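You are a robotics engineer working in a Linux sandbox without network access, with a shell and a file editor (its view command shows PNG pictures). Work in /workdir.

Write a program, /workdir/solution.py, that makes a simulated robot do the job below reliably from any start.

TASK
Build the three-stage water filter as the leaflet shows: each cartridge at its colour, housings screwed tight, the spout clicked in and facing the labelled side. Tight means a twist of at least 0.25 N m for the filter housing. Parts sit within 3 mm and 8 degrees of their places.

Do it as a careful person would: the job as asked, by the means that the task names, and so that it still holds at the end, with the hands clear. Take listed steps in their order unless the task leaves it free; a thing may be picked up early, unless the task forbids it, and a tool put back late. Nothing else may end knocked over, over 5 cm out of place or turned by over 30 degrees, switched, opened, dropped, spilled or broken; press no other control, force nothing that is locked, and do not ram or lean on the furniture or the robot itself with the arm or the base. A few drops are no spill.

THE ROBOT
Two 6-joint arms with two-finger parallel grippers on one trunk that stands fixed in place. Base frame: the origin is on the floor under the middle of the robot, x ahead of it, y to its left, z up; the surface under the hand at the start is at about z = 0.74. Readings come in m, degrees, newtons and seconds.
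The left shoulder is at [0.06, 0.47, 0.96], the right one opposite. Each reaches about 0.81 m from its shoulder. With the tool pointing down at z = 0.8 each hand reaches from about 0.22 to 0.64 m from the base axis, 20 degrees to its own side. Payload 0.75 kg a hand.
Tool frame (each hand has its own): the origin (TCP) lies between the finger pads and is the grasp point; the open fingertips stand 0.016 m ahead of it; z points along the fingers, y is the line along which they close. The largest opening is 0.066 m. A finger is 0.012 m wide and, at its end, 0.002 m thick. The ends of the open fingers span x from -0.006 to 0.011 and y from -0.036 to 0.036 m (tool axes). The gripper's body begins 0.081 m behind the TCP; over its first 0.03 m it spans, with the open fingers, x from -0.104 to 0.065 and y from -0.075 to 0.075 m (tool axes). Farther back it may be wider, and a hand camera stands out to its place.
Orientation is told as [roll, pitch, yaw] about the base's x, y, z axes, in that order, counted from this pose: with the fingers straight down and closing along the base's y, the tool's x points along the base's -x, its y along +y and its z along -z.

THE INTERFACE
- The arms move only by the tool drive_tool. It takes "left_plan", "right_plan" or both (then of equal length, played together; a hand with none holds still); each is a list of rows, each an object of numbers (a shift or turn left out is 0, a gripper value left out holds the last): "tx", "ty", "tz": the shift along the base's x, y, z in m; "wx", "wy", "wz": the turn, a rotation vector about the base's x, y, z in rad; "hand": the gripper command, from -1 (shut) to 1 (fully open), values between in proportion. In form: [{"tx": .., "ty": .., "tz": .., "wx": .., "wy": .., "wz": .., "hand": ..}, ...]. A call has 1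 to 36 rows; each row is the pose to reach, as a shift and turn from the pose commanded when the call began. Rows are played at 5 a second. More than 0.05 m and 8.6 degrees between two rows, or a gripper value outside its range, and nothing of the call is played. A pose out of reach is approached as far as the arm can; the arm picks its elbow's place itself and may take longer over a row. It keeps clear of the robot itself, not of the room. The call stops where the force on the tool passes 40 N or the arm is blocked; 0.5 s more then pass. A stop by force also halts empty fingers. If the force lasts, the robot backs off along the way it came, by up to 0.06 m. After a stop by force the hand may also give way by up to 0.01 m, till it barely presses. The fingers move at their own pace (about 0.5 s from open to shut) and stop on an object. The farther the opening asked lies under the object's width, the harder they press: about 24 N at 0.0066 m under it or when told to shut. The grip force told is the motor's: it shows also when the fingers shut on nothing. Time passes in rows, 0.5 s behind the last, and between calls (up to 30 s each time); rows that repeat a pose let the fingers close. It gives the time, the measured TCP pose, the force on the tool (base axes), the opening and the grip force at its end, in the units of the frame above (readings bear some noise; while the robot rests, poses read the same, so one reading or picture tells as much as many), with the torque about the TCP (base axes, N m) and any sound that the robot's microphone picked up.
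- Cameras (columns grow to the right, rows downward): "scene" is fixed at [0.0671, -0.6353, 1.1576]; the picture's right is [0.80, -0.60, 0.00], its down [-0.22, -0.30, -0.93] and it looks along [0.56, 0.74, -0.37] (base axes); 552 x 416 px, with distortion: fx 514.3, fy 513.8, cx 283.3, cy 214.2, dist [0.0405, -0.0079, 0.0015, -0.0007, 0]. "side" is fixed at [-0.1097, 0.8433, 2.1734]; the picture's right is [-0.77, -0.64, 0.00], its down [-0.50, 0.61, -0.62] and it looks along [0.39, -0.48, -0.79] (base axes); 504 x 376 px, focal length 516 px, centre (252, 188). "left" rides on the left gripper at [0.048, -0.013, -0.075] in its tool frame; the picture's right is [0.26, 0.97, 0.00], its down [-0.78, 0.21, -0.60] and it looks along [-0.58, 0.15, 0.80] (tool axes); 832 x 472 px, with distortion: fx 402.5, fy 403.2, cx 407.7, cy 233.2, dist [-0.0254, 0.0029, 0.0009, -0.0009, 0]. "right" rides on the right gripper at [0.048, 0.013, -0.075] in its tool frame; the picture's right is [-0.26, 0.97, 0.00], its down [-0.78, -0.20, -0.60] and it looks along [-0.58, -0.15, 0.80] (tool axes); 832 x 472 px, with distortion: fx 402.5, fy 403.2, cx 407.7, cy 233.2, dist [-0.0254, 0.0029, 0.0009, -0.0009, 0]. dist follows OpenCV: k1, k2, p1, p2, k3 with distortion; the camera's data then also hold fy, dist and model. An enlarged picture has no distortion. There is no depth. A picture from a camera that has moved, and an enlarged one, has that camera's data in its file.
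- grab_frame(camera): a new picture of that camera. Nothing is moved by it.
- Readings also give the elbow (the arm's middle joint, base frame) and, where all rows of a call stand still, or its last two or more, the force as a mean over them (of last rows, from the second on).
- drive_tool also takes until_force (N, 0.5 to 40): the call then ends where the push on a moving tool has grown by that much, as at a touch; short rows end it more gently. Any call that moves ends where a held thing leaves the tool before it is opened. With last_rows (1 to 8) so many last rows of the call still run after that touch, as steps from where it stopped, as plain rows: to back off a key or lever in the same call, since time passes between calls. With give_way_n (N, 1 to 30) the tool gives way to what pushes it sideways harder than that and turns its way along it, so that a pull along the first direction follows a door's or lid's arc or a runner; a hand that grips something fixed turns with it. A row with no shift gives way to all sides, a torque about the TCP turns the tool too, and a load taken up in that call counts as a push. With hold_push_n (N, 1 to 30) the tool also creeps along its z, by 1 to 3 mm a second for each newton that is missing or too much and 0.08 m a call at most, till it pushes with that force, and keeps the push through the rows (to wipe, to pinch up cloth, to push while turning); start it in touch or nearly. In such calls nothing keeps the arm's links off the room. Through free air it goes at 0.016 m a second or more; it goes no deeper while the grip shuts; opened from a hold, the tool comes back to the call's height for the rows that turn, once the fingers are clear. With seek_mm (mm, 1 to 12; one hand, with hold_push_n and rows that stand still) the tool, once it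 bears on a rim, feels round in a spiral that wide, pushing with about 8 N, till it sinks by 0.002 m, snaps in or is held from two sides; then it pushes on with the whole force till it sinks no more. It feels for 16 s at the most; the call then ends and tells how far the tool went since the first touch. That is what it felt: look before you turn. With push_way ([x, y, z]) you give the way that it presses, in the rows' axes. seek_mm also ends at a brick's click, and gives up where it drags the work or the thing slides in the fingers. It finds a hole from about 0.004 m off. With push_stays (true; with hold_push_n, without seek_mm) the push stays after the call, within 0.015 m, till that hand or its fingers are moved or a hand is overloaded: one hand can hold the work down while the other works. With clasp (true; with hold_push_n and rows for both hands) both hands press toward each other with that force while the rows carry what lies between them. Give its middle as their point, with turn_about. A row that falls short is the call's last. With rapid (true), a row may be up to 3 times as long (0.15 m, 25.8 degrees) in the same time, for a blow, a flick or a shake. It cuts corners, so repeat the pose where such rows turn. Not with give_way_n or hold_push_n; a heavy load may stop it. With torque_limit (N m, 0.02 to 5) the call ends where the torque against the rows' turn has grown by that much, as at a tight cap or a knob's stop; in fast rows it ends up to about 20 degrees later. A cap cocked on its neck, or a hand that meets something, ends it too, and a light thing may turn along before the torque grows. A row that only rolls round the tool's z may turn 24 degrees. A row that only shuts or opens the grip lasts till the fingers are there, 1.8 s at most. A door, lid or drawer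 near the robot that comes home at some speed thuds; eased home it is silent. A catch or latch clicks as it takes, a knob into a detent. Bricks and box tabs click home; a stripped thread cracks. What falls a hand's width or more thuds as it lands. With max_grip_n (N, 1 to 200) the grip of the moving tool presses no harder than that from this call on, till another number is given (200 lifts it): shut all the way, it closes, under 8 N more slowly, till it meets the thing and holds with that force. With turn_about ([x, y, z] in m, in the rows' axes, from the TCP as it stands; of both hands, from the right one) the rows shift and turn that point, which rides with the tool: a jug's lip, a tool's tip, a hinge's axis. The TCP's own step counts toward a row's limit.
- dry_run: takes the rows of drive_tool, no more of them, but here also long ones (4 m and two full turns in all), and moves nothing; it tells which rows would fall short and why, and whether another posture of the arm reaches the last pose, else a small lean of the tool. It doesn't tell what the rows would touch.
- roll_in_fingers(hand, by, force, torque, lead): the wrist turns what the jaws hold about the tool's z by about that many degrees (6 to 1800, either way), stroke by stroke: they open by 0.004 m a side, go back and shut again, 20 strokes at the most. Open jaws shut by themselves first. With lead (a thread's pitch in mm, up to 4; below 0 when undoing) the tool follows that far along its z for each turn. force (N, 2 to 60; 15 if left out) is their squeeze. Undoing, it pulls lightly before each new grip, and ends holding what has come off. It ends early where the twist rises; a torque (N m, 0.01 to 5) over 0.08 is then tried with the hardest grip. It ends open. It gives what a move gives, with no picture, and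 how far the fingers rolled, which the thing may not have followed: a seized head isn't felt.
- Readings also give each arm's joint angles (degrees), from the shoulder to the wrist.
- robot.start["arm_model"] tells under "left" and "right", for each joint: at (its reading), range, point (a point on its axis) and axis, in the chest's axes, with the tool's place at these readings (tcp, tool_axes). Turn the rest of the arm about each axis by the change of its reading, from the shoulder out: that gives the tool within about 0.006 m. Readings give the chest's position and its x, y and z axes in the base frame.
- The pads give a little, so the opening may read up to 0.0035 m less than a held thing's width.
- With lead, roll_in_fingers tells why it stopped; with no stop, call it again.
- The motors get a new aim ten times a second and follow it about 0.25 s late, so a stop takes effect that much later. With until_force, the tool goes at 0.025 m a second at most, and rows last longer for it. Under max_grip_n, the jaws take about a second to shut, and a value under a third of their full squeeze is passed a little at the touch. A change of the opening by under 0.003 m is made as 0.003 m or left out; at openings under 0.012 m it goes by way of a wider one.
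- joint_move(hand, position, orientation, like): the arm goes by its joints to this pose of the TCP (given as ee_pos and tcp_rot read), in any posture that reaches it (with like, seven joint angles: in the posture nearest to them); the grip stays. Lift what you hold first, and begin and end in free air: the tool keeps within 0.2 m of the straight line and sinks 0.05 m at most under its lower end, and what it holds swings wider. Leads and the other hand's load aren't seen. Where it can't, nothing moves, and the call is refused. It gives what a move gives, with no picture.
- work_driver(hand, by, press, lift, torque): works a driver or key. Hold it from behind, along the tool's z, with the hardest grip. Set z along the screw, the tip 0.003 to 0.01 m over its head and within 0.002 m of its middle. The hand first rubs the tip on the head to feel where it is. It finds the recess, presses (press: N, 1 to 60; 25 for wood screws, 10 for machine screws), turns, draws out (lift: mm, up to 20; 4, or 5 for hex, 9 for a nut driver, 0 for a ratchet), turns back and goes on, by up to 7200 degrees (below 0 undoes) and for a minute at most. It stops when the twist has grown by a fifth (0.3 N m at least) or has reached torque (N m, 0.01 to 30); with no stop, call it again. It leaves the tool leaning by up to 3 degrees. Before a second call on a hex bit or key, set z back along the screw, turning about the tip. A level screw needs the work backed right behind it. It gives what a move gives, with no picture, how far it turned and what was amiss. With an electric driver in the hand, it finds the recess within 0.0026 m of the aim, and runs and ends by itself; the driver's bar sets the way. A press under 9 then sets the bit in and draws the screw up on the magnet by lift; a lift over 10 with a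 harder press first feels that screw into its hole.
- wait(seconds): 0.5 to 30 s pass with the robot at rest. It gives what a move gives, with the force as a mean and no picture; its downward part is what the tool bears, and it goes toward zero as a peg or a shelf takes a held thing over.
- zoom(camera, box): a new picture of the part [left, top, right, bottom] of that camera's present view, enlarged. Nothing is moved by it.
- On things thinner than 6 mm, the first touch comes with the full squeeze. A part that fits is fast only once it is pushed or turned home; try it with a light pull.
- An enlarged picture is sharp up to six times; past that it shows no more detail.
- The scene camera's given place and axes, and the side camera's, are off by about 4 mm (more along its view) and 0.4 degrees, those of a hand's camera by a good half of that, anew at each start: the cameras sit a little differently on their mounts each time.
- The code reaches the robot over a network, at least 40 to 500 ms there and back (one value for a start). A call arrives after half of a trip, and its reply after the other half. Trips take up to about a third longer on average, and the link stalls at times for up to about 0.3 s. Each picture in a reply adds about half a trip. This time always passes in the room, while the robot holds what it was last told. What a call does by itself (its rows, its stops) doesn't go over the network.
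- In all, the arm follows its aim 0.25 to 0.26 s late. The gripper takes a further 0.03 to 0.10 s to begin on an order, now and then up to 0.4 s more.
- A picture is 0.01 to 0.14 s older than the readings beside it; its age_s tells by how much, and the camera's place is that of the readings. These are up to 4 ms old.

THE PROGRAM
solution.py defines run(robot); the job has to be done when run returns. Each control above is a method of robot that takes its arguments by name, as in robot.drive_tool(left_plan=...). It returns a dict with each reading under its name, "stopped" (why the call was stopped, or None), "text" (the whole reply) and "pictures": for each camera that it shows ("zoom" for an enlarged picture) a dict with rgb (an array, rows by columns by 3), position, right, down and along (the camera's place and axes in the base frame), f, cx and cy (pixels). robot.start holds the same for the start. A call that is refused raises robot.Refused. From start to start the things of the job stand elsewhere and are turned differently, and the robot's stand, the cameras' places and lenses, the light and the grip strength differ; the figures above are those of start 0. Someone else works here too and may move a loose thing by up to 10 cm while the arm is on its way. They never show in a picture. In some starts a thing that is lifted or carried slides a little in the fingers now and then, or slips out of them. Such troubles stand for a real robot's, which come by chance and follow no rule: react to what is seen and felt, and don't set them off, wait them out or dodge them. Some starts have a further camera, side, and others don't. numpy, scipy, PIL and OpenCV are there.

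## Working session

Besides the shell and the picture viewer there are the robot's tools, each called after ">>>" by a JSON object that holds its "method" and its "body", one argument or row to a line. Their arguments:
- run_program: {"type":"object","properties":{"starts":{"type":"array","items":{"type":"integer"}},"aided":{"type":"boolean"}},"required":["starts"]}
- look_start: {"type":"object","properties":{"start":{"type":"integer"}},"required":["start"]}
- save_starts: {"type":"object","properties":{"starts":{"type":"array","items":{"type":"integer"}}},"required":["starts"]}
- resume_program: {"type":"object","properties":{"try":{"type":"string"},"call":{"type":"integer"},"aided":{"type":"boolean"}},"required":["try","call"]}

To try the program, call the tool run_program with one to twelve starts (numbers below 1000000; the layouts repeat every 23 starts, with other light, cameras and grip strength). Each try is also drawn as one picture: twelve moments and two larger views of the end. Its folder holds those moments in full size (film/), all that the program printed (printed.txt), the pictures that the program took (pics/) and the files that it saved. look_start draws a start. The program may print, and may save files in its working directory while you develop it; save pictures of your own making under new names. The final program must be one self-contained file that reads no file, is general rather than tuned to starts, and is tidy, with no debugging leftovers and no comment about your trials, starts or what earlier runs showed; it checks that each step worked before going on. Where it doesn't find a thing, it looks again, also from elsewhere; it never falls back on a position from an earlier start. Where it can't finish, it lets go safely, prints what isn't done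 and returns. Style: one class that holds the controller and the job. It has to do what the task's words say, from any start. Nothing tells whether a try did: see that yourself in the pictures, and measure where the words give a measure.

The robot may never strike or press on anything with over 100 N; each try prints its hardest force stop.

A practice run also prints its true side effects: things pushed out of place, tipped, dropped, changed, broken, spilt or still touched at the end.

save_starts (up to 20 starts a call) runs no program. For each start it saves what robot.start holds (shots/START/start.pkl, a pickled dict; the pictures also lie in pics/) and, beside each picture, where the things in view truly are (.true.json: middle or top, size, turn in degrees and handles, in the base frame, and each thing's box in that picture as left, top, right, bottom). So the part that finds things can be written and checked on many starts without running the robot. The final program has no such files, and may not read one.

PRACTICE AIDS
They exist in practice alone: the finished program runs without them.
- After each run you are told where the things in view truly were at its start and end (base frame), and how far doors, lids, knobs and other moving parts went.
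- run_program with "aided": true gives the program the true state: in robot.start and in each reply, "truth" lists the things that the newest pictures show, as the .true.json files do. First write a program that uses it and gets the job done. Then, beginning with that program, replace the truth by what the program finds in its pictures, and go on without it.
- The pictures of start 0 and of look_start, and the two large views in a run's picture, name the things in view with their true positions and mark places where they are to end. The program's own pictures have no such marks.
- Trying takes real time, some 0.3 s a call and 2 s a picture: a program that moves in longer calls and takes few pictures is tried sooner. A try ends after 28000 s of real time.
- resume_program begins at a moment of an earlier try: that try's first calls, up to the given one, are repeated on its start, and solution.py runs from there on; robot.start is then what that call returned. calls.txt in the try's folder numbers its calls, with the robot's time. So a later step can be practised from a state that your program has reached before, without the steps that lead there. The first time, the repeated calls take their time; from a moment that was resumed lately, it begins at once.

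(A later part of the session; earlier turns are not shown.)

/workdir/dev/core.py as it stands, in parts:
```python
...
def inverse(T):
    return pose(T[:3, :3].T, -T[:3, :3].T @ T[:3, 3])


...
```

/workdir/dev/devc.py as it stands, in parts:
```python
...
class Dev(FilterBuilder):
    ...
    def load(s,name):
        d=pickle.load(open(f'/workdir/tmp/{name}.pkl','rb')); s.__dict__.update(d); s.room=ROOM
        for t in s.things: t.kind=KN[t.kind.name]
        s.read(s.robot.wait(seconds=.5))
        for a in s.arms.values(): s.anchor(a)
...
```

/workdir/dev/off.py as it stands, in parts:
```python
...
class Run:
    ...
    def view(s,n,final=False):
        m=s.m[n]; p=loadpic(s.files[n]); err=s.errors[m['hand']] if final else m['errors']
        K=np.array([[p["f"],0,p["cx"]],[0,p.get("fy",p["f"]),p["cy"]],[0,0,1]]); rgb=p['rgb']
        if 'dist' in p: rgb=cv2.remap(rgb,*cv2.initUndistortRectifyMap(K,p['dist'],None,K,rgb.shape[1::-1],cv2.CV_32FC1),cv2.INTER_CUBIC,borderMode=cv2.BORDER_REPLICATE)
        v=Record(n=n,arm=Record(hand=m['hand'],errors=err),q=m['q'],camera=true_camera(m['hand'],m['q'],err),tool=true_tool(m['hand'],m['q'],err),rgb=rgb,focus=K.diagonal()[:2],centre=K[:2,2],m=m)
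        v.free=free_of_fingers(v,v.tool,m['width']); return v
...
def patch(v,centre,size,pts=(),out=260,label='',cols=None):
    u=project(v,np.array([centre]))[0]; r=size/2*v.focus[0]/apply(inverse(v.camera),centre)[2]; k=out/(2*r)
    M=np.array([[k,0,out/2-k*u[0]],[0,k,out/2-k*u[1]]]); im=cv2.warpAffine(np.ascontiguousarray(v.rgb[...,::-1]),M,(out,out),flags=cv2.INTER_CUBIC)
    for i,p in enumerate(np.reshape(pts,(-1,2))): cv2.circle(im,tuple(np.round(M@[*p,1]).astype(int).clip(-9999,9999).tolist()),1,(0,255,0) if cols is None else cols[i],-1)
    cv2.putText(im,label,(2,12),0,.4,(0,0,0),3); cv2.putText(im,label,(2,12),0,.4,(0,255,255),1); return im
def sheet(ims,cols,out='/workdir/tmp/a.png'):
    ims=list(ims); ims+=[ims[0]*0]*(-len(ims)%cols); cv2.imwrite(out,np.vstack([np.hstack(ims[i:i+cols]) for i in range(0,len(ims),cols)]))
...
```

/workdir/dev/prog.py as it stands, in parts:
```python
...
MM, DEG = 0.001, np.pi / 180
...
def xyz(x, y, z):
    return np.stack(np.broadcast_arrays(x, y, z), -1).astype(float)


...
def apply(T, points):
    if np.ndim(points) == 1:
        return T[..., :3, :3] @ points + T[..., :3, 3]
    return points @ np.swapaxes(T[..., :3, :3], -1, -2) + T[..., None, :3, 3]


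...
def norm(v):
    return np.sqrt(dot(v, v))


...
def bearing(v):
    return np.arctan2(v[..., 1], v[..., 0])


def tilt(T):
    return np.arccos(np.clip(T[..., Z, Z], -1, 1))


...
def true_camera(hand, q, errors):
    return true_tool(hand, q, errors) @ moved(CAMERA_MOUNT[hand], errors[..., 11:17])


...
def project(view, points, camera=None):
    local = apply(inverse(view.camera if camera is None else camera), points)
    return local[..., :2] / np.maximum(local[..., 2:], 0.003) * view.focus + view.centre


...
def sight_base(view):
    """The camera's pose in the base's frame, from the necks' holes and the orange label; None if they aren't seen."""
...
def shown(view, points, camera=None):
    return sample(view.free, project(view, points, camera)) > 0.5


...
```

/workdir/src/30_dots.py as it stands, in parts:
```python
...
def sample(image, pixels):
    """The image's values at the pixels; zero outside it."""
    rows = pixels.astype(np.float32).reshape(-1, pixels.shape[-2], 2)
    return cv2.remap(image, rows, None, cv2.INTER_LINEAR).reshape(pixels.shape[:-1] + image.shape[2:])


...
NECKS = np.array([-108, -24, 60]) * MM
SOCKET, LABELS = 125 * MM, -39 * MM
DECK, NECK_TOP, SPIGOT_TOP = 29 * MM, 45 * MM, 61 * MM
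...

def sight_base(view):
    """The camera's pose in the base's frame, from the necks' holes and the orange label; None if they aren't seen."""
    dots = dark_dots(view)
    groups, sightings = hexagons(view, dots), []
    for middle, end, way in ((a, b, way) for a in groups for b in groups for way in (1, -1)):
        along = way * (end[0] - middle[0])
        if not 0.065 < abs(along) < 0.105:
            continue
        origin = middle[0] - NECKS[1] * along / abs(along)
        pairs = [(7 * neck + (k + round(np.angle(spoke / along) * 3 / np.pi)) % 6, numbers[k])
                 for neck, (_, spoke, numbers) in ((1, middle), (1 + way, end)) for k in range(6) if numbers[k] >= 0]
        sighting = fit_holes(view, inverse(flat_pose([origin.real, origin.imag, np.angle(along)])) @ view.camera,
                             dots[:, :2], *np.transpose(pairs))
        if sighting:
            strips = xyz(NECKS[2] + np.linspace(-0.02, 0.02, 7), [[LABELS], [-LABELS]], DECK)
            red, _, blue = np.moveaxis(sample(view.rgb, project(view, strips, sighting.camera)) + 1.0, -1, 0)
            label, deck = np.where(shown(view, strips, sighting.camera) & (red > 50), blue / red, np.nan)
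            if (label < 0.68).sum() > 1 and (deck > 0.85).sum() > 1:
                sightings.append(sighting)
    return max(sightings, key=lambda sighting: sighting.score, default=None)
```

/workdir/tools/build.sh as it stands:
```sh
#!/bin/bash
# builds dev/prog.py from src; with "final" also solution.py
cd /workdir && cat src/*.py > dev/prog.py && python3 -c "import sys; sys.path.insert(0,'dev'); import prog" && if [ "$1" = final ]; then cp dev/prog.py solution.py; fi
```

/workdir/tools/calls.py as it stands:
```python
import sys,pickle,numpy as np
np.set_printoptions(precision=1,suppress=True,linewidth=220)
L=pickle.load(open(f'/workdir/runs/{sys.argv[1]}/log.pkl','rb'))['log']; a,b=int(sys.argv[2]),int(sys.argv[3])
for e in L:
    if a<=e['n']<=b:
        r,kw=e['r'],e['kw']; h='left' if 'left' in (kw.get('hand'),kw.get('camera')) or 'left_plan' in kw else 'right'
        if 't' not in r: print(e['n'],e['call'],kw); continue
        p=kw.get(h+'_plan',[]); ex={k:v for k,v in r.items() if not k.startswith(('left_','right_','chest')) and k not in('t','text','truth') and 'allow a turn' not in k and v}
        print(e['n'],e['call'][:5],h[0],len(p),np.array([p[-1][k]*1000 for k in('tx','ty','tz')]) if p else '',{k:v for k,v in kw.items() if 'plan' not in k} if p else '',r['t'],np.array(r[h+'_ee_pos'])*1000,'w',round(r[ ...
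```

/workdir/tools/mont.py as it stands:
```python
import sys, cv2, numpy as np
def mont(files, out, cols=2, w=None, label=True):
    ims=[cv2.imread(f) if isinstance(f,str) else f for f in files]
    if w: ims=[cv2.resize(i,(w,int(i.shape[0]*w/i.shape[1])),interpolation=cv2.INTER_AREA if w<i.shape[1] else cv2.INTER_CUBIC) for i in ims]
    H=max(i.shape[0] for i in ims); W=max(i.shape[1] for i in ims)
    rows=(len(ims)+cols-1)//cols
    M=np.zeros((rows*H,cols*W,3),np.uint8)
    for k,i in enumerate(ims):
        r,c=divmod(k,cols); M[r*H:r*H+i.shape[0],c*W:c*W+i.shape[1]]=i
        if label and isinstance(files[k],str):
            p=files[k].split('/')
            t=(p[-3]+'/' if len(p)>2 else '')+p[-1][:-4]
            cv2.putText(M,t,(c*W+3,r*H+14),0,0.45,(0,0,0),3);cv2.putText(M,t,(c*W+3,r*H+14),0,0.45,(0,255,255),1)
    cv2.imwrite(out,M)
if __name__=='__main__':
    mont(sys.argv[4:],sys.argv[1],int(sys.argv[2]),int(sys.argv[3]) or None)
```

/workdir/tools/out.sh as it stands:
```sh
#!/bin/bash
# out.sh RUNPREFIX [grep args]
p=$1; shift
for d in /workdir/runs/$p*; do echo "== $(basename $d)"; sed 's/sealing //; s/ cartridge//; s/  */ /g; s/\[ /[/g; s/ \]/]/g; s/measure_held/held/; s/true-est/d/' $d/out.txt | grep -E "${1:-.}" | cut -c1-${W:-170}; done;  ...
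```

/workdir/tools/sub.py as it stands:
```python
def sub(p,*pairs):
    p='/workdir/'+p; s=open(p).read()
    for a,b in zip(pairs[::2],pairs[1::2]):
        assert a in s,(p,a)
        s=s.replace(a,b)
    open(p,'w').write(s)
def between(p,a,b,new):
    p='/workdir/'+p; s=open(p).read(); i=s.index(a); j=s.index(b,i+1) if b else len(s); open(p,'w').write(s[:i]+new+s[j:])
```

View /workdir/tmp/a.png

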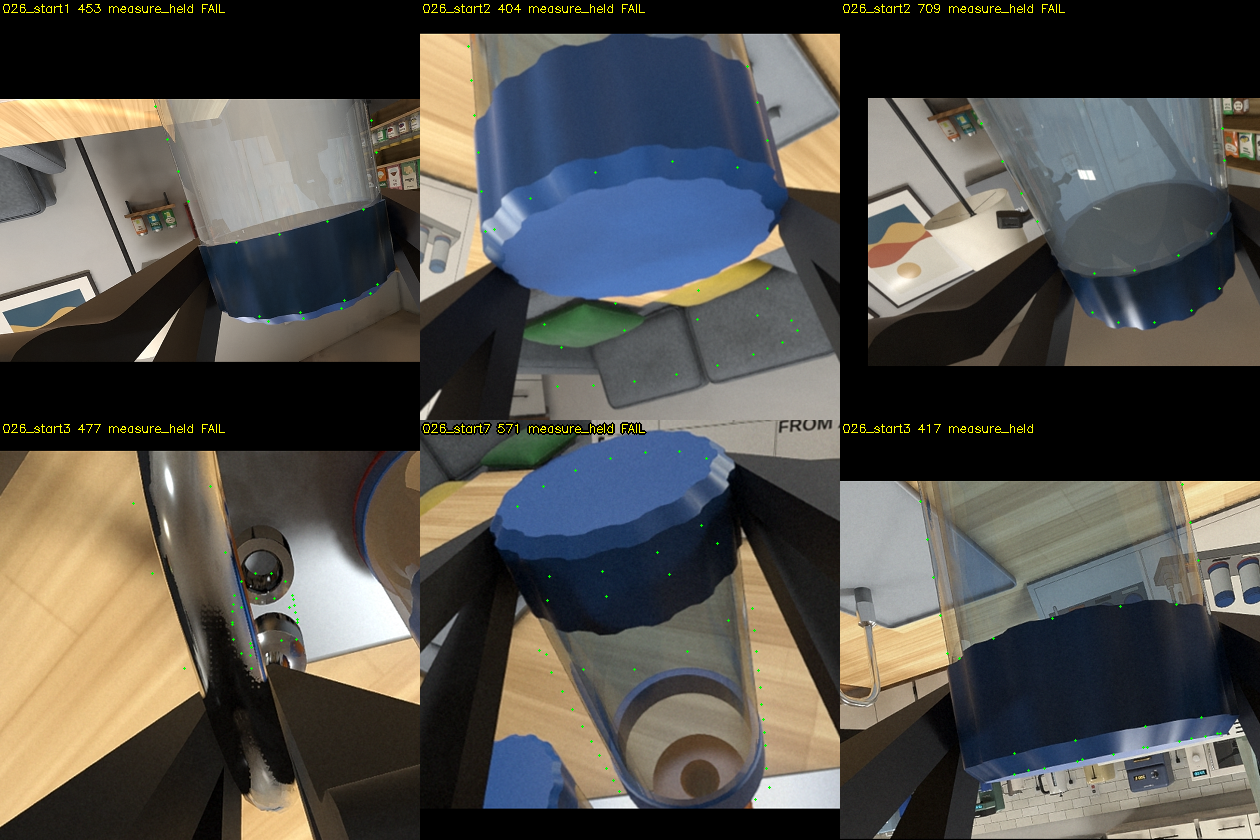

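```bash
cd /workdir && cat > tmp/t.py <<'E'
import pickle,sys,numpy as np
sys.path.insert(0,'dev')
def show(run,a,b):
    L=pickle.load(open(f'runs/{run}/log.pkl','rb'))['log']; out=[]
    for e in L:
        if a<=e['n']<=b:
            r,kw=e['r'],e['kw']
            if 'torque_limit' in kw:
                h='left' if 'left_plan' in kw else 'right'
                out.append('%d %s %s%s q%.0f tz%.2f w%.1f f%.0f z%.0f'%(e['n'],h[0],kw['torque_limit'],'!' if r['stopped'] else '',r[h+'_joint angles'][-1],r[h+'_ft_torque'][2],r[h+'_width']*1e3,r[h+'_finger_force'],r[h+'_ee_pos'][2]*1e3))
            if e['call']=='zoom':
                y=str([(t['yaw'],t['centre'][2]) for t in r['truth'] if t['name']=='filter housing' and t['centre'][2]>.82])
                if not out or y!=out[-1]: out.append(y)
    print(run,' | '.join(out))
show('026_start6',290,660); show('026_start3',300,470); show('026_start1',310,412)
E
python3 tmp/t.py; python3 tools/calls.py 026_start2 399 404 | cut -c1-170; W=130 tools/out.sh 026_start2 'rec (41|42|43|44|45|46|47|48)[0-9] held|rec 5[2-5]'; W=130 tools/out.sh 026_start3 'spout'
```

```text
026_start6 [(-43.0, 0.84)] | 300 l 0.15 q-73 tz0.14 w54.2 f33 z880 | 301 l 0.15 q-150 tz0.14 w54.2 f33 z879 | 306 l 0.15 q-73 tz0.18 w54.8 f33 z876 | 307 l 0.15 q-150 tz0.12 w54.8 f33 z875 | 313 l 0.15! q24 tz-0.13 w55.0 f33 z873 | 318 l 0.4! q13 tz-0.16 w54.4 f31 z873 | [(-48.0, 0.831)] | [(-48.0, 0.831), (-52.0, 0.947)] | [(-48.0, 0.831), (-54.0, 0.831)] | 364 l 0.15 q-73 tz0.33 w55.0 f33 z875 | 365 l 0.15 q-150 tz0.12 w55.0 f33 z874 | 372 l 0.15! q-56 tz-0.15 w54.4 f33 z873 | 382 l 0.4 q-20 tz0.08 w54.6 f33 z874 | 388 l 0.4 q-20 tz0.11 w54.2 f33 z873 | 392 l 0.35 q-20 tz0.12 w54.8 f33 z873 | 398 l 0.3 q-20 tz0.11 w55.0 f33 z872 | [(-48.0, 0.831), (2.0, 0.831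)] | 415 l 0.15 q-73 tz0.12 w54.2 f33 z873 | 416 l 0.15 q-150 tz0.13 w54.2 f32 z873 | 423 l 0.15 q-73 tz0.20 w55.0 f34 z870 | 424 l 0.15 q-150 tz0.24 w55.0 f33 z869 | 430 l 0.15 q-73 tz0.19 w55.0 f32 z867 | 431 l 0.15 q-150 tz0.20 w55.0 f33 z866 | 436 l 0.15 q-73 tz0.14 w54.2 f33 z864 | 437 l 0.15 q-150 tz0.17 w54.2 f33 z864 | 443 l 0.15 q-73 tz0.16 w54.6 f33 z860 | 444 l 0.15 q-150 tz0.15 w54.6 f32 z860 | [(-47.0, 0.831), (-54.0, 0.831)] | 460 l 0.15 q-73 tz0.10 w55.0 f33 z874 | 461 l 0.15 q-150 tz0.11 w55.0 f33 z874 | 473 l 0.15! q36 tz-0.14 w54.4 f34 z874 | 480 l 0.4 q-20 tz0.08 w54.4 f33 z875 | 485 l 0.4 q-20 tz0.06 w54.2 f33 z874 | 489 l 0.35 q-20 tz0.16 w54.8 f33 z874 | 493 l 0.3 q-20 tz0.12 w55.0 f34 z872 | [(-47.0, 0.831), (92.0, 0.831)] | 510 l 0.15 q-73 tz0.25 w54.2 f32 z873 | 511 l 0.15 q-150 tz0.16 w54.2 f32 z872 | 517 l 0.15! q-50 tz-0.11 w55.0 f33 z869 | 524 l 0.4 q-20 tz0.12 w55.0 f33 z872 | 529 l 0.4 q-20 tz0.11 w54.6 f33 z873 | 533 l 0.35 q-20 tz0.08 w54.2 f33 z873 | 538 l 0.3 q-20 tz0.10 w54.6 f33 z872 | [(-47.0, 0.831), (153.0, 0.831)] | 557 l 0.15 q-73 tz0.14 w54.8 f33 z875 | 558 l 0.15 q-150 tz0.16 w54.8 f33 z874 | 563 l 0.15 q-73 tz0.11 w55.0 f33 z871 | 564 l 0.15 q-150 tz0.11 w55.0 f33 z871 | 569 l 0.15! q126 tz-0.17 w54.2 f33 z869 | 576 l 0.4 q-20 tz0.13 w54.6 f33 z869 | 580 l 0.4 q-20 tz0.07 w54.2 f33 z870 | 584 l 0.35 q-20 tz0.16 w54.6 f33 z869 | 591 l 0.3 q-20 tz0.16 w55.0 f33 z867 | [(-47.0, 0.831), (92.0, 0.831)] | 605 l 0.15 q-73 tz0.14 w54.2 f33 z873 | 606 l 0.15 q-150 tz0.12 w54.2 f33 z873 | 612 l 0.15 q-73 tz0.09 w55.0 f33 z870 | 613 l 0.15 q-150 tz0.18 w55.0 f33 z870 | 620 l 0.15! q-64 tz-0.08 w54.8 f32 z867 | 627 l 0.4 q-20 tz0.09 w55.0 f33 z867 | 633 l 0.4 q-20 tz0.14 w54.6 f33 z866 | 640 l 0.35 q-20 tz0.14 w54.2 f32 z866 | 647 l 0.3 q-20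 tz0.15 w54.6 f32 z864 | [(-47.0, 0.831), (-161.0, 0.831)]
026_start3 [(-24.0, 0.84)] | 318 l 0.15 q-73 tz0.12 w55.1 f31 z879 | 319 l 0.15 q-150 tz0.16 w55.1 f31 z878 | 324 l 0.15 q-73 tz0.12 w54.4 f31 z875 | 325 l 0.15 q-150 tz0.13 w54.4 f30 z874 | 330 l 0.15! q22 tz-0.26 w54.2 f30 z872 | 335 l 0.4! q16 tz-0.30 w54.4 f31 z873 | [(-30.0, 0.831)] | [(-30.0, 0.831), (-39.0, 0.949)] | [(-30.0, 0.831), (-41.0, 0.841)] | 375 l 0.15 q-73 tz0.13 w54.4 f31 z880 | 376 l 0.15 q-150 tz0.11 w54.4 f31 z879 | 381 l 0.15 q-73 tz0.14 w54.7 f31 z874 | 382 l 0.15 q-150 tz0.16 w54.7 f31 z874 | 387 l 0.15! q24 tz-0.22 w55.1 f31 z871 | 392 l 0.4! q10 tz-0.25 w54.2 f30 z872 | [(-30.0, 0.831), (-48.0, 0.831)] | [(169.0, 0.95), (-30.0, 0.831), (-48.0, 0.831)] | [(168.0, 0.84), (-30.0, 0.831), (-48.0, 0.831)] | 438 r 0.15 q73 tz0.14 w54.4 f31 z878 | 439 r 0.15 q150 tz0.09 w54.4 f31 z878 | 444 r 0.15 q73 tz0.15 w54.4 f31 z874 | 445 r 0.15 q150 tz0.16 w54.4 f31 z873 | 450 r 0.15! q-23 tz-0.14 w54.7 f30 z872 | 456 r 0.4! q-14 tz-0.19 w54.2 f31 z871 | [(163.0, 0.831), (-30.0, 0.831), (-48.0, 0.831)]
026_start1 [(-71.0, 0.84)] | 325 l 0.15 q-73 tz0.19 w54.2 f32 z880 | 326 l 0.15 q-150 tz0.16 w54.2 f33 z879 | 332 l 0.15 q-73 tz0.19 w55.0 f33 z876 | 333 l 0.15 q-150 tz0.10 w55.0 f33 z875 | 338 l 0.15! q23 tz-0.50 w54.9 f33 z874 | 344 l 0.4! q18 tz-0.74 w55.1 f33 z874 | [(-76.0, 0.831)] | [(-76.0, 0.831), (-21.0, 0.949)] | [(-76.0, 0.831), (-22.0, 0.839)] | 385 l 0.15 q-73 tz0.18 w54.3 f33 z882 | 386 l 0.15 q-149 tz0.18 w54.3 f34 z881 | 392 l 0.15 q-73 tz0.18 w54.5 f33 z876 | 393 l 0.15 q-150 tz0.12 w54.5 f32 z875 | 399 l 0.15! q22 tz-0.23 w54.9 f32 z874 | 404 l 0.4! q13 tz-0.16 w54.2 f32 z874 | [(-76.0, 0.831), (-27.0, 0.831)]
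399 drive r 2 [-0.2 -1.7  1.4] {} 1084.4 [ 580.5 -222.7  848.2] w 66.0 0.0 F [-1.0, 0.1, 0.8] [0.04, 0.05, -0.09] [ 36.1  39.7  80.7 -48.   46.4  87. ] {'stops so far': '
400 drive r 2 [-1.2 -0.8  0.2] {} 1085.7 [ 579.7 -223.5  847.6] w 66.0 0.2 F [-2.4, -0.7, -0.6] [0.03, -0.06, 0.06] [ 36.1  39.7  80.7 -47.6  46.7  87. ] {'stops so far':
401 drive r 2 [0. 0. 0.] {} 1087.2 [ 579.9 -223.8  847.7] w 54.5 24.1 F [1.8, 1.9, 0.6] [0.01, 0.07, 0.01] [ 36.1  39.7  80.7 -47.7  46.7  87.1] {'stops so far': '2, the 
402 drive r 8 [ 0.2  0.8 52.4] {} 1089.7 [ 577.5 -225.4  884.5] w 54.8 24.0 F [0.0, 1.4, -6.5] [0.04, -0.08, 0.04] [ 36.   35.9  79.5 -43.7  50.4  81.4] {'stops so far': 
403 drive r 21 [-177.6  318.6   90.1] {} 1094.8 [409.7  89.8 991.3] w 54.8 23.9 F [-2.5, -4.7, 0.2] [-0.16, 0.07, 0.01] [57.5 39.1 52.5  2.1 49.7 -2.3] {'stops so far': '
404 zoom {'camera': 'right', 'box': [104, 0, 694, 334]}
== 026_start2
 rec 414 held housing FAIL e0.38 c0.08 est [-109.2 0.1 209.6] t0.1 d [-6. -2.8 -19.6] t8.0
 rec 424 held housing FAIL e0.39 c0.07 est [-109.2 1.7 208.1] t0.2 d [-6.6 -2.3 -20.1] t8.0
 rec 434 held housing FAIL e0.35 c0.07 est [-107.9 -0.5 210.] t0.0 d [-5.9 -2.4 -20.] t9.0
 rec 444 held housing FAIL e0.36 c0.00 est [-108.6 0.2 208.7] t0.4 d [-7.3 -2.2 -21.7] t10.0
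 rec 455 held housing FAIL e0.33 c0.00 est [-108.6 0.4 208.8] t0.0 d [-10.9 -2.8 -21.8] t13.0
 rec 465 held housing FAIL e0.31 c0.00 est [-109.3 1. 211.2] t0.2 d [-10.8 -2.5 -21.2] t14.0
 rec 475 held housing FAIL e0.33 c0.00 est [-108.7 -1.1 209.6] t0.0 d [-10.8 -2.7 -21.6] t14.0
 rec 485 held housing FAIL e0.29 c0.00 est [-109.1 0. 209.5] t0.1 d [-13.9 -2.7 -23.5] t16.0
 rec 527 spot housing OK e0.66 c0.50 est [58.4 99.6 26.4] t89.0 d [-0.7 -0.3 1.6] t90.0
 rec 532 inspect housing OK e0.78 c0.53 est [57.6 98.7 27.5] t89.4 d [0.1 0.6 0.5] t90.0
 rec 547 inspect base OK e0.74 c0.67 est [0. -0. 30.5] t0.4 d [-0. 0. 0.] t0.0
 rec 551 inspect housing FAIL e0.08 c0.15 est [57. 98.8 27.3] t89.9 d [11.9 39.9 0.7] t90.0
 rec 551 spot housing OK e0.83 c0.67 est [68.8 138.3 28.1] t90.0 d [0.2 0.5 -0.1] t90.0
15:43
== 026_start3
 rec 468 inspect spout OK e0.85 c0.84 est [203.4 443.4 77.8] t2.2 yaw 26.7 d [-1. 0.1 0.2] t2.0
HOLD 468 spout right lean 0 camz 0.00 q [7. 38. 67. -3. 72. 10.] slant 0
 rec 477 held spout FAIL e0.43 c0.60 est [125. 1.2 136.1] t0.2 yaw 0.0 d [-1. 6.8 -4.1] t7.0
Trying again, since the spout isn't seen in the fingers.
 rec 487 held spout FAIL e0.38 c0.64 est [125.2 0.3 137.] t0.2 yaw 0.2 d [-0.7 6.8 -3.] t7.0
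Trying again, since the spout isn't seen in the fingers.
 rec 497 held spout FAIL e0.34 c0.55 est [124.2 1.2 137.7] t0.1 yaw 0.0 d [-1.4 10.8 -2.7] t10.0
Trying again, since the spout isn't seen in the fingers.
 rec 507 held spout FAIL e0.38 c0.58 est [124.1 0.7 137.8] t0.1 yaw 0.1 d [-0.8 10.4 -2.8] t9.0
Trying again, since the spout isn't seen in the fingers.
 rec 517 held spout FAIL e0.37 c0.60 est [125.1 1.2 137.7] t0.1 yaw 0.1 d [-1.7 7.7 -0.7] t6.0
Trying again, since the spout isn't seen in the fingers.
 rec 527 held spout FAIL e0.42 c0.69 est [125.3 -0.1 138.] t0.2 yaw 0.2 d [-1.3 8.1 -1.] t6.0
Trying again, since the spout isn't seen in the fingers.
 rec 537 held spout OK e0.59 c0.31 est [124.6 3.2 139.1] t0.8 yaw -0.5 d [-0.2 0.3 -0.1] t0.0
 rec 551 inspect spout OK e0.86 c0.41 est [124.7 -2.2 105.8] t2.7 yaw 0.7 d [-0.7 -1.4 0.2] t3.0
 rec 565 inspect spout OK e0.78 c0.57 est [125.7 -1.2 101.7] t1.8 yaw -1.6 d [-1.5 0.3 4.3] t0.0
STEP 565 spout ok t1416 
15:43
```

```bash
cd /workdir; sed -i "s/and 'allow a turn' not in k and v}/and 'allow a turn' not in k and 'so far' not in k and v}/" tools/calls.py; python3 tools/calls.py 026_start6 344 352 | sed 's/  */ /g' | cut -c1-150; echo; python3 tools/calls.py 026_start6 285 291 | sed 's/  */ /g'| cut -c1-150; echo;  python3 tools/calls.py 026_start2 533 540 | sed 's/  */ /g'| cut -c1-250; W=130 tools/out.sh 026_start6 'rec 3[45]'
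```

```text
344 drive r 3 [ 0.9 -1.1 -11.9] {} 856.0 [339.8 16.3 976.2] w 55.0 33.2 F [-0.3, 2.1, 2.5] [-0.15, 0.04, 0.01] [ 57.8 25. 74.9 7.9 55.2 -14.7] 
345 drive r 2 [-0.5 -2.3 14.9] {} 857.1 [338.5 14.8 975.1] w 55.0 32.4 F [1.9, 4.5, -3.3] [0.14, -0.05, 0.06] [ 57.8 25. 74.9 7.9 55.8 -14. ] 
346 drive r 2 [1.4 0.6 3.8] {} 858.2 [340.2 14.9 978.7] w 55.0 33.0 F [3.4, 6.8, -1.6] [-0.01, 0.02, 0.03] [ 57.8 24.6 74.9 7.5 55.5 -13.9] 
347 drive r 10 [ -0. 1.1 -26.9] {} 860.9 [341.8 14.3 968.8] w 55.0 33.2 F [-0.3, 0.6, 3.8] [-0.09, 0.1, -0.09] [ 57.5 24.8 76.7 8.1 53.2 -15. ] 
348 drive r 13 [ 0.6 -0.4 -87.4] {} 864.2 [343.3 13.5 883.1] w 55.0 32.7 F [0.9, 1.6, 5.4] [-0.19, 0.17, 0.1] [ 57.4 30.1 85.2 9.9 39.3 -17.8] 
349 drive r 2 [0. 0. 0.] {} 865.5 [342.2 13.4 881.5] w 65.9 0.0 F [-2.4, -0.6, 1.3] [0.05, -0.09, -0.06] [ 57.3 30.2 85.2 10.6 39.4 -18.3] 
350 drive r 9 [ 2.3 3.4 55.8] {} 867.9 [343.4 13.4 919. ] w 65.9 0.0 F [0.9, 1.9, -3.8] [0.08, -0.06, 0.03] [ 57.3 27.5 82.1 9. 45.1 -16.2] 
351 drive r 18 [-130.4 5. 13.3] {} 872.3 [216.8 20.4 952.2] w 65.9 0.0 F [0.5, -1.5, 2.5] [-0.03, -0.03, -0.02] [ 86.1 19.7 96.1 -52.8 50.8 155. ] 
352 zoom {'camera': 'right', 'box': [217, 74, 564, 271]}

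285 drive r 7 [ 1.1 1.4 -29. ] {} 696.1 [290.6 80.9 974.8] w 55.0 32.6 F [0.2, -0.6, 1.7] [-0.16, 0.09, 0.06] [69.1 33.4 60.9 -6.3 61.2 12. ] 
286 drive r 4 [ 0.4 -0. -13. ] {} 697.6 [290.6 81. 962.7] w 55.0 32.9 F [1.0, 0.7, 3.2] [-0.13, 0.08, 0.1] [69.1 33.5 62.9 -6.4 58.9 12.3] 
287 drive r 13 [ 2.1 -1.1 -87.5] {} 700.9 [292.6 79.4 878.4] w 55.0 33.4 F [1.2, 2.1, 4.5] [-0.18, 0.14, 0.02] [68.9 37.6 72.5 -8. 45.1 14.4] 
288 drive r 2 [0. 0. 0.] {} 702.0 [292.5 78.1 875.8] w 65.9 0.1 F [-1.8, -3.0, 1.0] [0.07, -0.02, 0.09] [68.9 37.8 72.5 -8.1 45.4 14.4] 
289 drive r 9 [-0.3 4.4 58.3] {} 704.5 [292.1 79.8 913. ] w 65.9 0.0 F [1.5, 2.7, -4.4] [0.09, -0.04, -0.08] [69. 35.5 69.2 -7.3 50.7 13.6] 
290 drive r 16 [-73.5 22.1 -24.2] {} 708.5 [219.7 103.4 905.3] w 65.9 0.2 F [-2.1, -10.4, -0.2] [-0.12, -0.06, -0.07] [ 81.3 37.9 67.9 -26. 54.7 124. 
291 zoom {'camera': 'right', 'box': [168, 109, 650, 382]}

533 drive r 7 [ -50.6 49.6 -128. ] {} 1479.0 [ 319.9 -147. 816. ] w 65.8 0.1 F [0.4, 0.9, 3.0] [0.08, 0.06, 0.03] [ 44.9 17.1 134.8 131.8 17.8 82.9] 
534 zoom {'camera': 'right', 'box': [181, 0, 561, 215]}
535 drive r 6 [ 10.7 19.9 -15.3] {} 1481.8 [ 327.9 -131.8 796.1] w 65.8 0.1 F [-3.9, -4.1, 5.6] [-0.14, 0.02, -0.04] [ 45.8 22.7 131.3 138.5 19.2 76.5] 
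536 drive r 6 [ 10.3 20.9 -26. ] {} 1483.9 [ 337.4 -114.7 772.6] w 65.3 0.3 F [-14.5, -19.2, 23.0] [-0.87, 0.09, -0.42] [ 46.8 28.9 126.6 143.6 20.1 72.4] 
537 drive r 2 [ 0.3 2.7 -2.1] {} 1485.2 [ 337.7 -114. 772.7] w 65.3 0.1 F [-0.8, -0.7, 0.8] [-0.11, -0.14, 0.0] [ 46.8 29. 126.6 143.3 20.2 72.6] {'stopped': 'stopped in row 2 (right hand): the force on the tool passed its limit at 47 N (the readings
538 joint r 0 1486.3 [ 337.5 -113.5 773.1] w 65.8 0.0 F [-0.4, 0.0, -0.4] [-0.16, -0.01, -0.04] [ 46.8 28.9 126.6 143. 20.3 72.7] 
539 joint l 0 1487.4 [ 290.7 476.9 1019. ] w 59.5 0.1 F [0.1, -0.6, 0.6] [0.06, 0.14, 0.06] [ -3.2 -22.1 120.2 1.8 84.4 -3.4] 
540 joint r 0 1488.5 [ 337.6 -113.5 773.2] w 65.8 0.0 F [-0.4, -0.1, -0.4] [-0.15, -0.02, -0.07] [ 46.8 28.9 126.6 143. 20.4 72.7] 
== 026_start6
 rec 342 held housing OK e0.62 c0.54 est [-26.3 1.6 206.8] t1.0 d [1.1 0.3 0.2] t1.0
 rec 354 inspect housing OK e0.65 c0.61 est [-24.5 -0.2 94.4] t1.4 d [0.3 0.1 -3.4] t0.0
15:53
```

```bash
cd /workdir
cat > tmp/mv.py <<'E'
import pickle,sys,numpy as np
sys.path.insert(0,'dev')
for run,name,hi in (('026_start5','filter base',60),('026_start2','filter housing',700),('026_start1','filter housing',440)):
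    L=pickle.load(open(f'runs/{run}/log.pkl','rb'))['log']; last=None
    for e in L[:hi]:
        for t in e['r'].get('truth') or [] if e['call'] in('zoom','grab_frame') else []:
            if t['name']==name and (name=='filter base' or t['tilt']>45 and t['centre'][1]<-.15):
                if last and np.linalg.norm(np.subtract(t['centre'],last[1]['centre']))>.004:
                    print(run,last[0],e['n'],last[1]['centre'],last[1]['yaw'],'->',t['centre'],t['yaw'])
                    d=[(x['n'],round(min(np.linalg.norm(np.subtract(x['r'][h+'_ee_pos'],last[1]['centre'])) for h in('left','right')),2)) for x in L[:e['n']] if 't' in x['r']]
                    m=9; rec=[]
                    for n,v in d:
                        if v<m: m=v; rec.append((n,float(v)))
                    print('  closest so far',rec[-7:])
                last=(e['n'],t)
E
python3 tmp/mv.py
```

```text
026_start2 485 494 [0.474, -0.239, 0.772] -103.0 -> [0.577, -0.261, 0.772] 167.0
  closest so far [(38, 0.26), (48, 0.24), (73, 0.2), (74, 0.19), (216, 0.18), (394, 0.14), (398, 0.13)]
026_start2 616 626 [0.577, -0.261, 0.772] 167.0 -> [0.573, -0.261, 0.772] 167.0
  closest so far [(40, 0.22), (74, 0.21), (390, 0.15), (394, 0.13), (396, 0.11), (398, 0.09), (400, 0.08)]
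026_start1 415 417 [0.465, -0.304, 0.772] 87.0 -> [0.554, -0.285, 0.772] 100.0
  closest so far [(132, 0.25), (289, 0.23), (291, 0.19), (293, 0.17), (295, 0.16), (296, 0.15), (297, 0.14)]
```

```bash
cd /workdir && cat > tmp/mv.py <<'E'
import pickle,sys,numpy as np
sys.path.insert(0,'dev')
L=pickle.load(open('runs/026_start5/log.pkl','rb'))['log']
print({(tuple(t['centre']),t['yaw']) for e in L[:58] for t in e['r'].get('truth') or [] if t['name']=='filter base'})
from off import *
R=Run('026_start5'); ims=[]
for n,m in R.m.items():
    if n<58:
        v=R.view(n); v.camera=true_camera(m['hand'],m['q'],m['errors']); s=sight_base(v)
        if s:
            T=true_camera(m['hand'],m['q'],np.zeros(17))@inverse(s.camera); print(n,m['hand'][0],s.score,np.round(T[:3,3]*1000),'%.0f t%.1f'%(bearing(T[:,X])/DEG,tilt(T)/DEG))
            if n in(39,41,43): ims.append(patch(v,apply(v.camera@inverse(s.camera),[0,0,.03]),.4,project(v,HOLES,s.camera),420,str(n)))
sheet(ims,3)
E
python3 tmp/mv.py; python3 tools/calls.py 026_start1 413 418 | sed 's/  */ /g' | cut -c1-150; grep -E "rec 41[0-9]" runs/026_start1/out.txt
```

```text
{((0.484, -0.076, 0.77), 11.0)}
16 l 17 [482. -58. 717.] 8 t3.9
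18 l 20 [499. -78. 741.] 8 t3.4
20 l 18 [480. -78. 730.] 7 t2.6
22 l 21 [496. -68. 738.] 9 t3.6
24 l 19 [489. -80. 738.] 8 t2.2
26 l 21 [492. -72. 726.] 8 t3.7
28 l 14 [486. -87. 739.] 7 t2.6
30 l 18 [481. -66. 718.] 8 t3.8
41 r 15 [563. -52. 742.] 10 t2.8
43 r 14 [565. -52. 740.] 10 t2.5
45 r 14 [564. -55. 740.] 10 t2.3
47 r 14 [484. -66. 743.] 10 t2.5
49 r 14 [479. -67. 740.] 10 t2.8
51 r 14 [570. -50. 749.] 10 t2.8
53 r 13 [476. -70. 735.] 10 t2.6
55 r 14 [482. -65. 743.] 10 t2.5
413 drive l 16 [ 68.5 469.4 37.6] {} 975.0 [ 294.3 476.6 1021.3] w 66.0 0.1 F [6.3, -0.6, 3.1] [-0.05, 0.04, 0.13] [ -3.6 -22.2 119.8 2.3 83.9 -1. ] 
414 drive r 13 [ 55.9 293.9 -101.7] {} 978.3 [ 355.6 -190.7 915.7] w 66.0 0.0 F [-1.9, -3.3, 1.2] [-0.11, 0.1, 0.02] [ 48.4 2.4 120.2 -18.4 34.6 127.7
415 zoom {'camera': 'right', 'box': [244, 144, 635, 365]}
416 drive r 28 [ 133.3 -248.8 -52.9] {} 984.7 [ 486. -430.8 860.1] w 66.0 0.1 F [-3.8, 1.5, 1.5] [0.02, 0.14, -0.04] [ -2.2 15.6 113.3 26.8 38.4 -149.
417 zoom {'camera': 'right', 'box': [222, 134, 616, 358]}
418 drive r 32 [-23.7 40.5 -48.1] {} 992.3 [ 461.3 -390.7 815.1] w 66.0 0.1 F [-4.6, 1.3, 2.0] [-0.19, -0.17, 0.08] [ -7.2 29.1 109.9 50.9 56.6 52.9] 
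 rec 412 inspect housing OK e0.86 c0.55 est [-24.3  -0.6  91.5] t0.2 true-est [ 0.5 -0.3 -0.5] t0.0
 rec 417 inspect housing OK e0.54 c0.28 est [318.9 -37.9  30.2] t90.3 true-est [28.4 85.9  1.8] t90.0
 rec 419 pick housing FAIL e0.08 c0.00 est [318.9 -37.9  30.2] t90.3 true-est [28.4 85.9  1.8] t90.0
```

View /workdir/tmp/a.png

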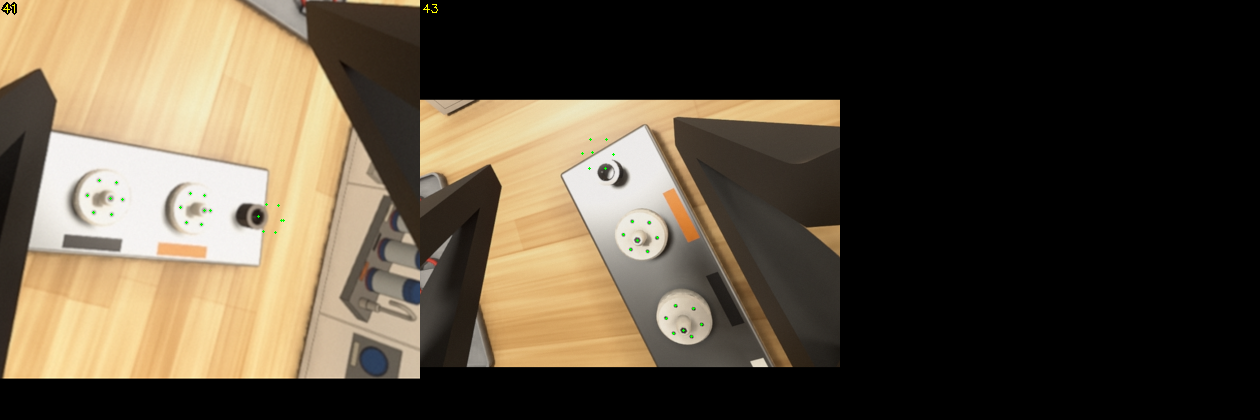

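```bash
cd /workdir && cat > tmp/sb.py <<'E'
import sys; sys.path.insert(0,'dev')
from off import *
import os
tot=np.zeros(3,int)
for run in sorted(glob.glob('runs/02[56]*'))+sorted(glob.glob('runs/019*')):
    R=Run(os.path.basename(run)); c=np.zeros(3,int); miss=[]
    for n,m in R.m.items():
        tr=[t for t in m['truth'] or [] if t['name']=='filter base']
        if m['tag'] in('explore','drag') and tr and n<200:
            v=R.view(n); s=sight_base(v); k=2
            if s: k=int(norm((true_camera(m['hand'],m['q'],np.zeros(17))@inverse(s.camera))[:2,3]-tr[0]['centre'][:2])>.055)
            c[k]+=1
            if k==1: miss.append(n)
    tot+=c; print(R.name,c,miss,end='; ')
print(tot)
E
python3 tmp/sb.py; cat > tmp/e.py <<'E'
import sys; sys.path.insert(0,'tools')
from sub import *
between('src/30_dots.py','        if sighting:\n','    return max(sightings','''        if sighting and labelled(view, sighting.camera):
            sightings.append(sighting)
''')
sub('src/30_dots.py','def sight_base(view):','''def labelled(view, camera):
    """Whether the deck, if the camera is at that pose, is orange at the last neck's label and nowhere else."""
    points = xyz(NECKS[2] + np.arange(-15, 12) * 7 * MM, [[LABELS], [-LABELS]], DECK)
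    red, _, blue = np.moveaxis(sample(view.rgb, project(view, points, camera)) + 1.0, -1, 0)
    orange, seen = (blue < 0.68 * red) & (red > 50), shown(view, points, camera)
    away = norm(points - [NECKS[2], LABELS, DECK])
    label, rest = orange[seen & (away < 22 * MM)], orange[seen & (away > 30 * MM)]
    return label.sum() > max(1, 0.5 * len(label)) and len(rest) > 10 and rest.mean() < 0.12


def sight_base(view):''')
E
python3 tmp/e.py; tools/build.sh; python3 tmp/sb.py
```

```text
025_start17 [30  0  9] []; 025_start4 [29  0 10] []; 026_start1 [32  0 15] []; 026_start2 [40  0 14] []; 026_start3 [33  0 11] []; 026_start5 [36  5 18] [41, 43, 45, 51, 182]; 026_start6 [33  0  8] []; 026_start7 [40  0 13] []; 019_start0 [31  1 19] [12]; 019_start4 [19  0  9] []; 019_start7 [32  0 14] []; 019_start9 [16  0  9] []; [371   6 149]
025_start17 [30  0  9] []; 025_start4 [29  0 10] []; 026_start1 [35  0 12] []; 026_start2 [39  0 15] []; 026_start3 [33  0 11] []; 026_start5 [43  0 16] []; 026_start6 [33  0  8] []; 026_start7 [40  0 13] []; 019_start0 [34  0 17] []; 019_start4 [19  0  9] []; 019_start7 [36  0 10] []; 019_start9 [18  0  7] []; [389   0 137]
```

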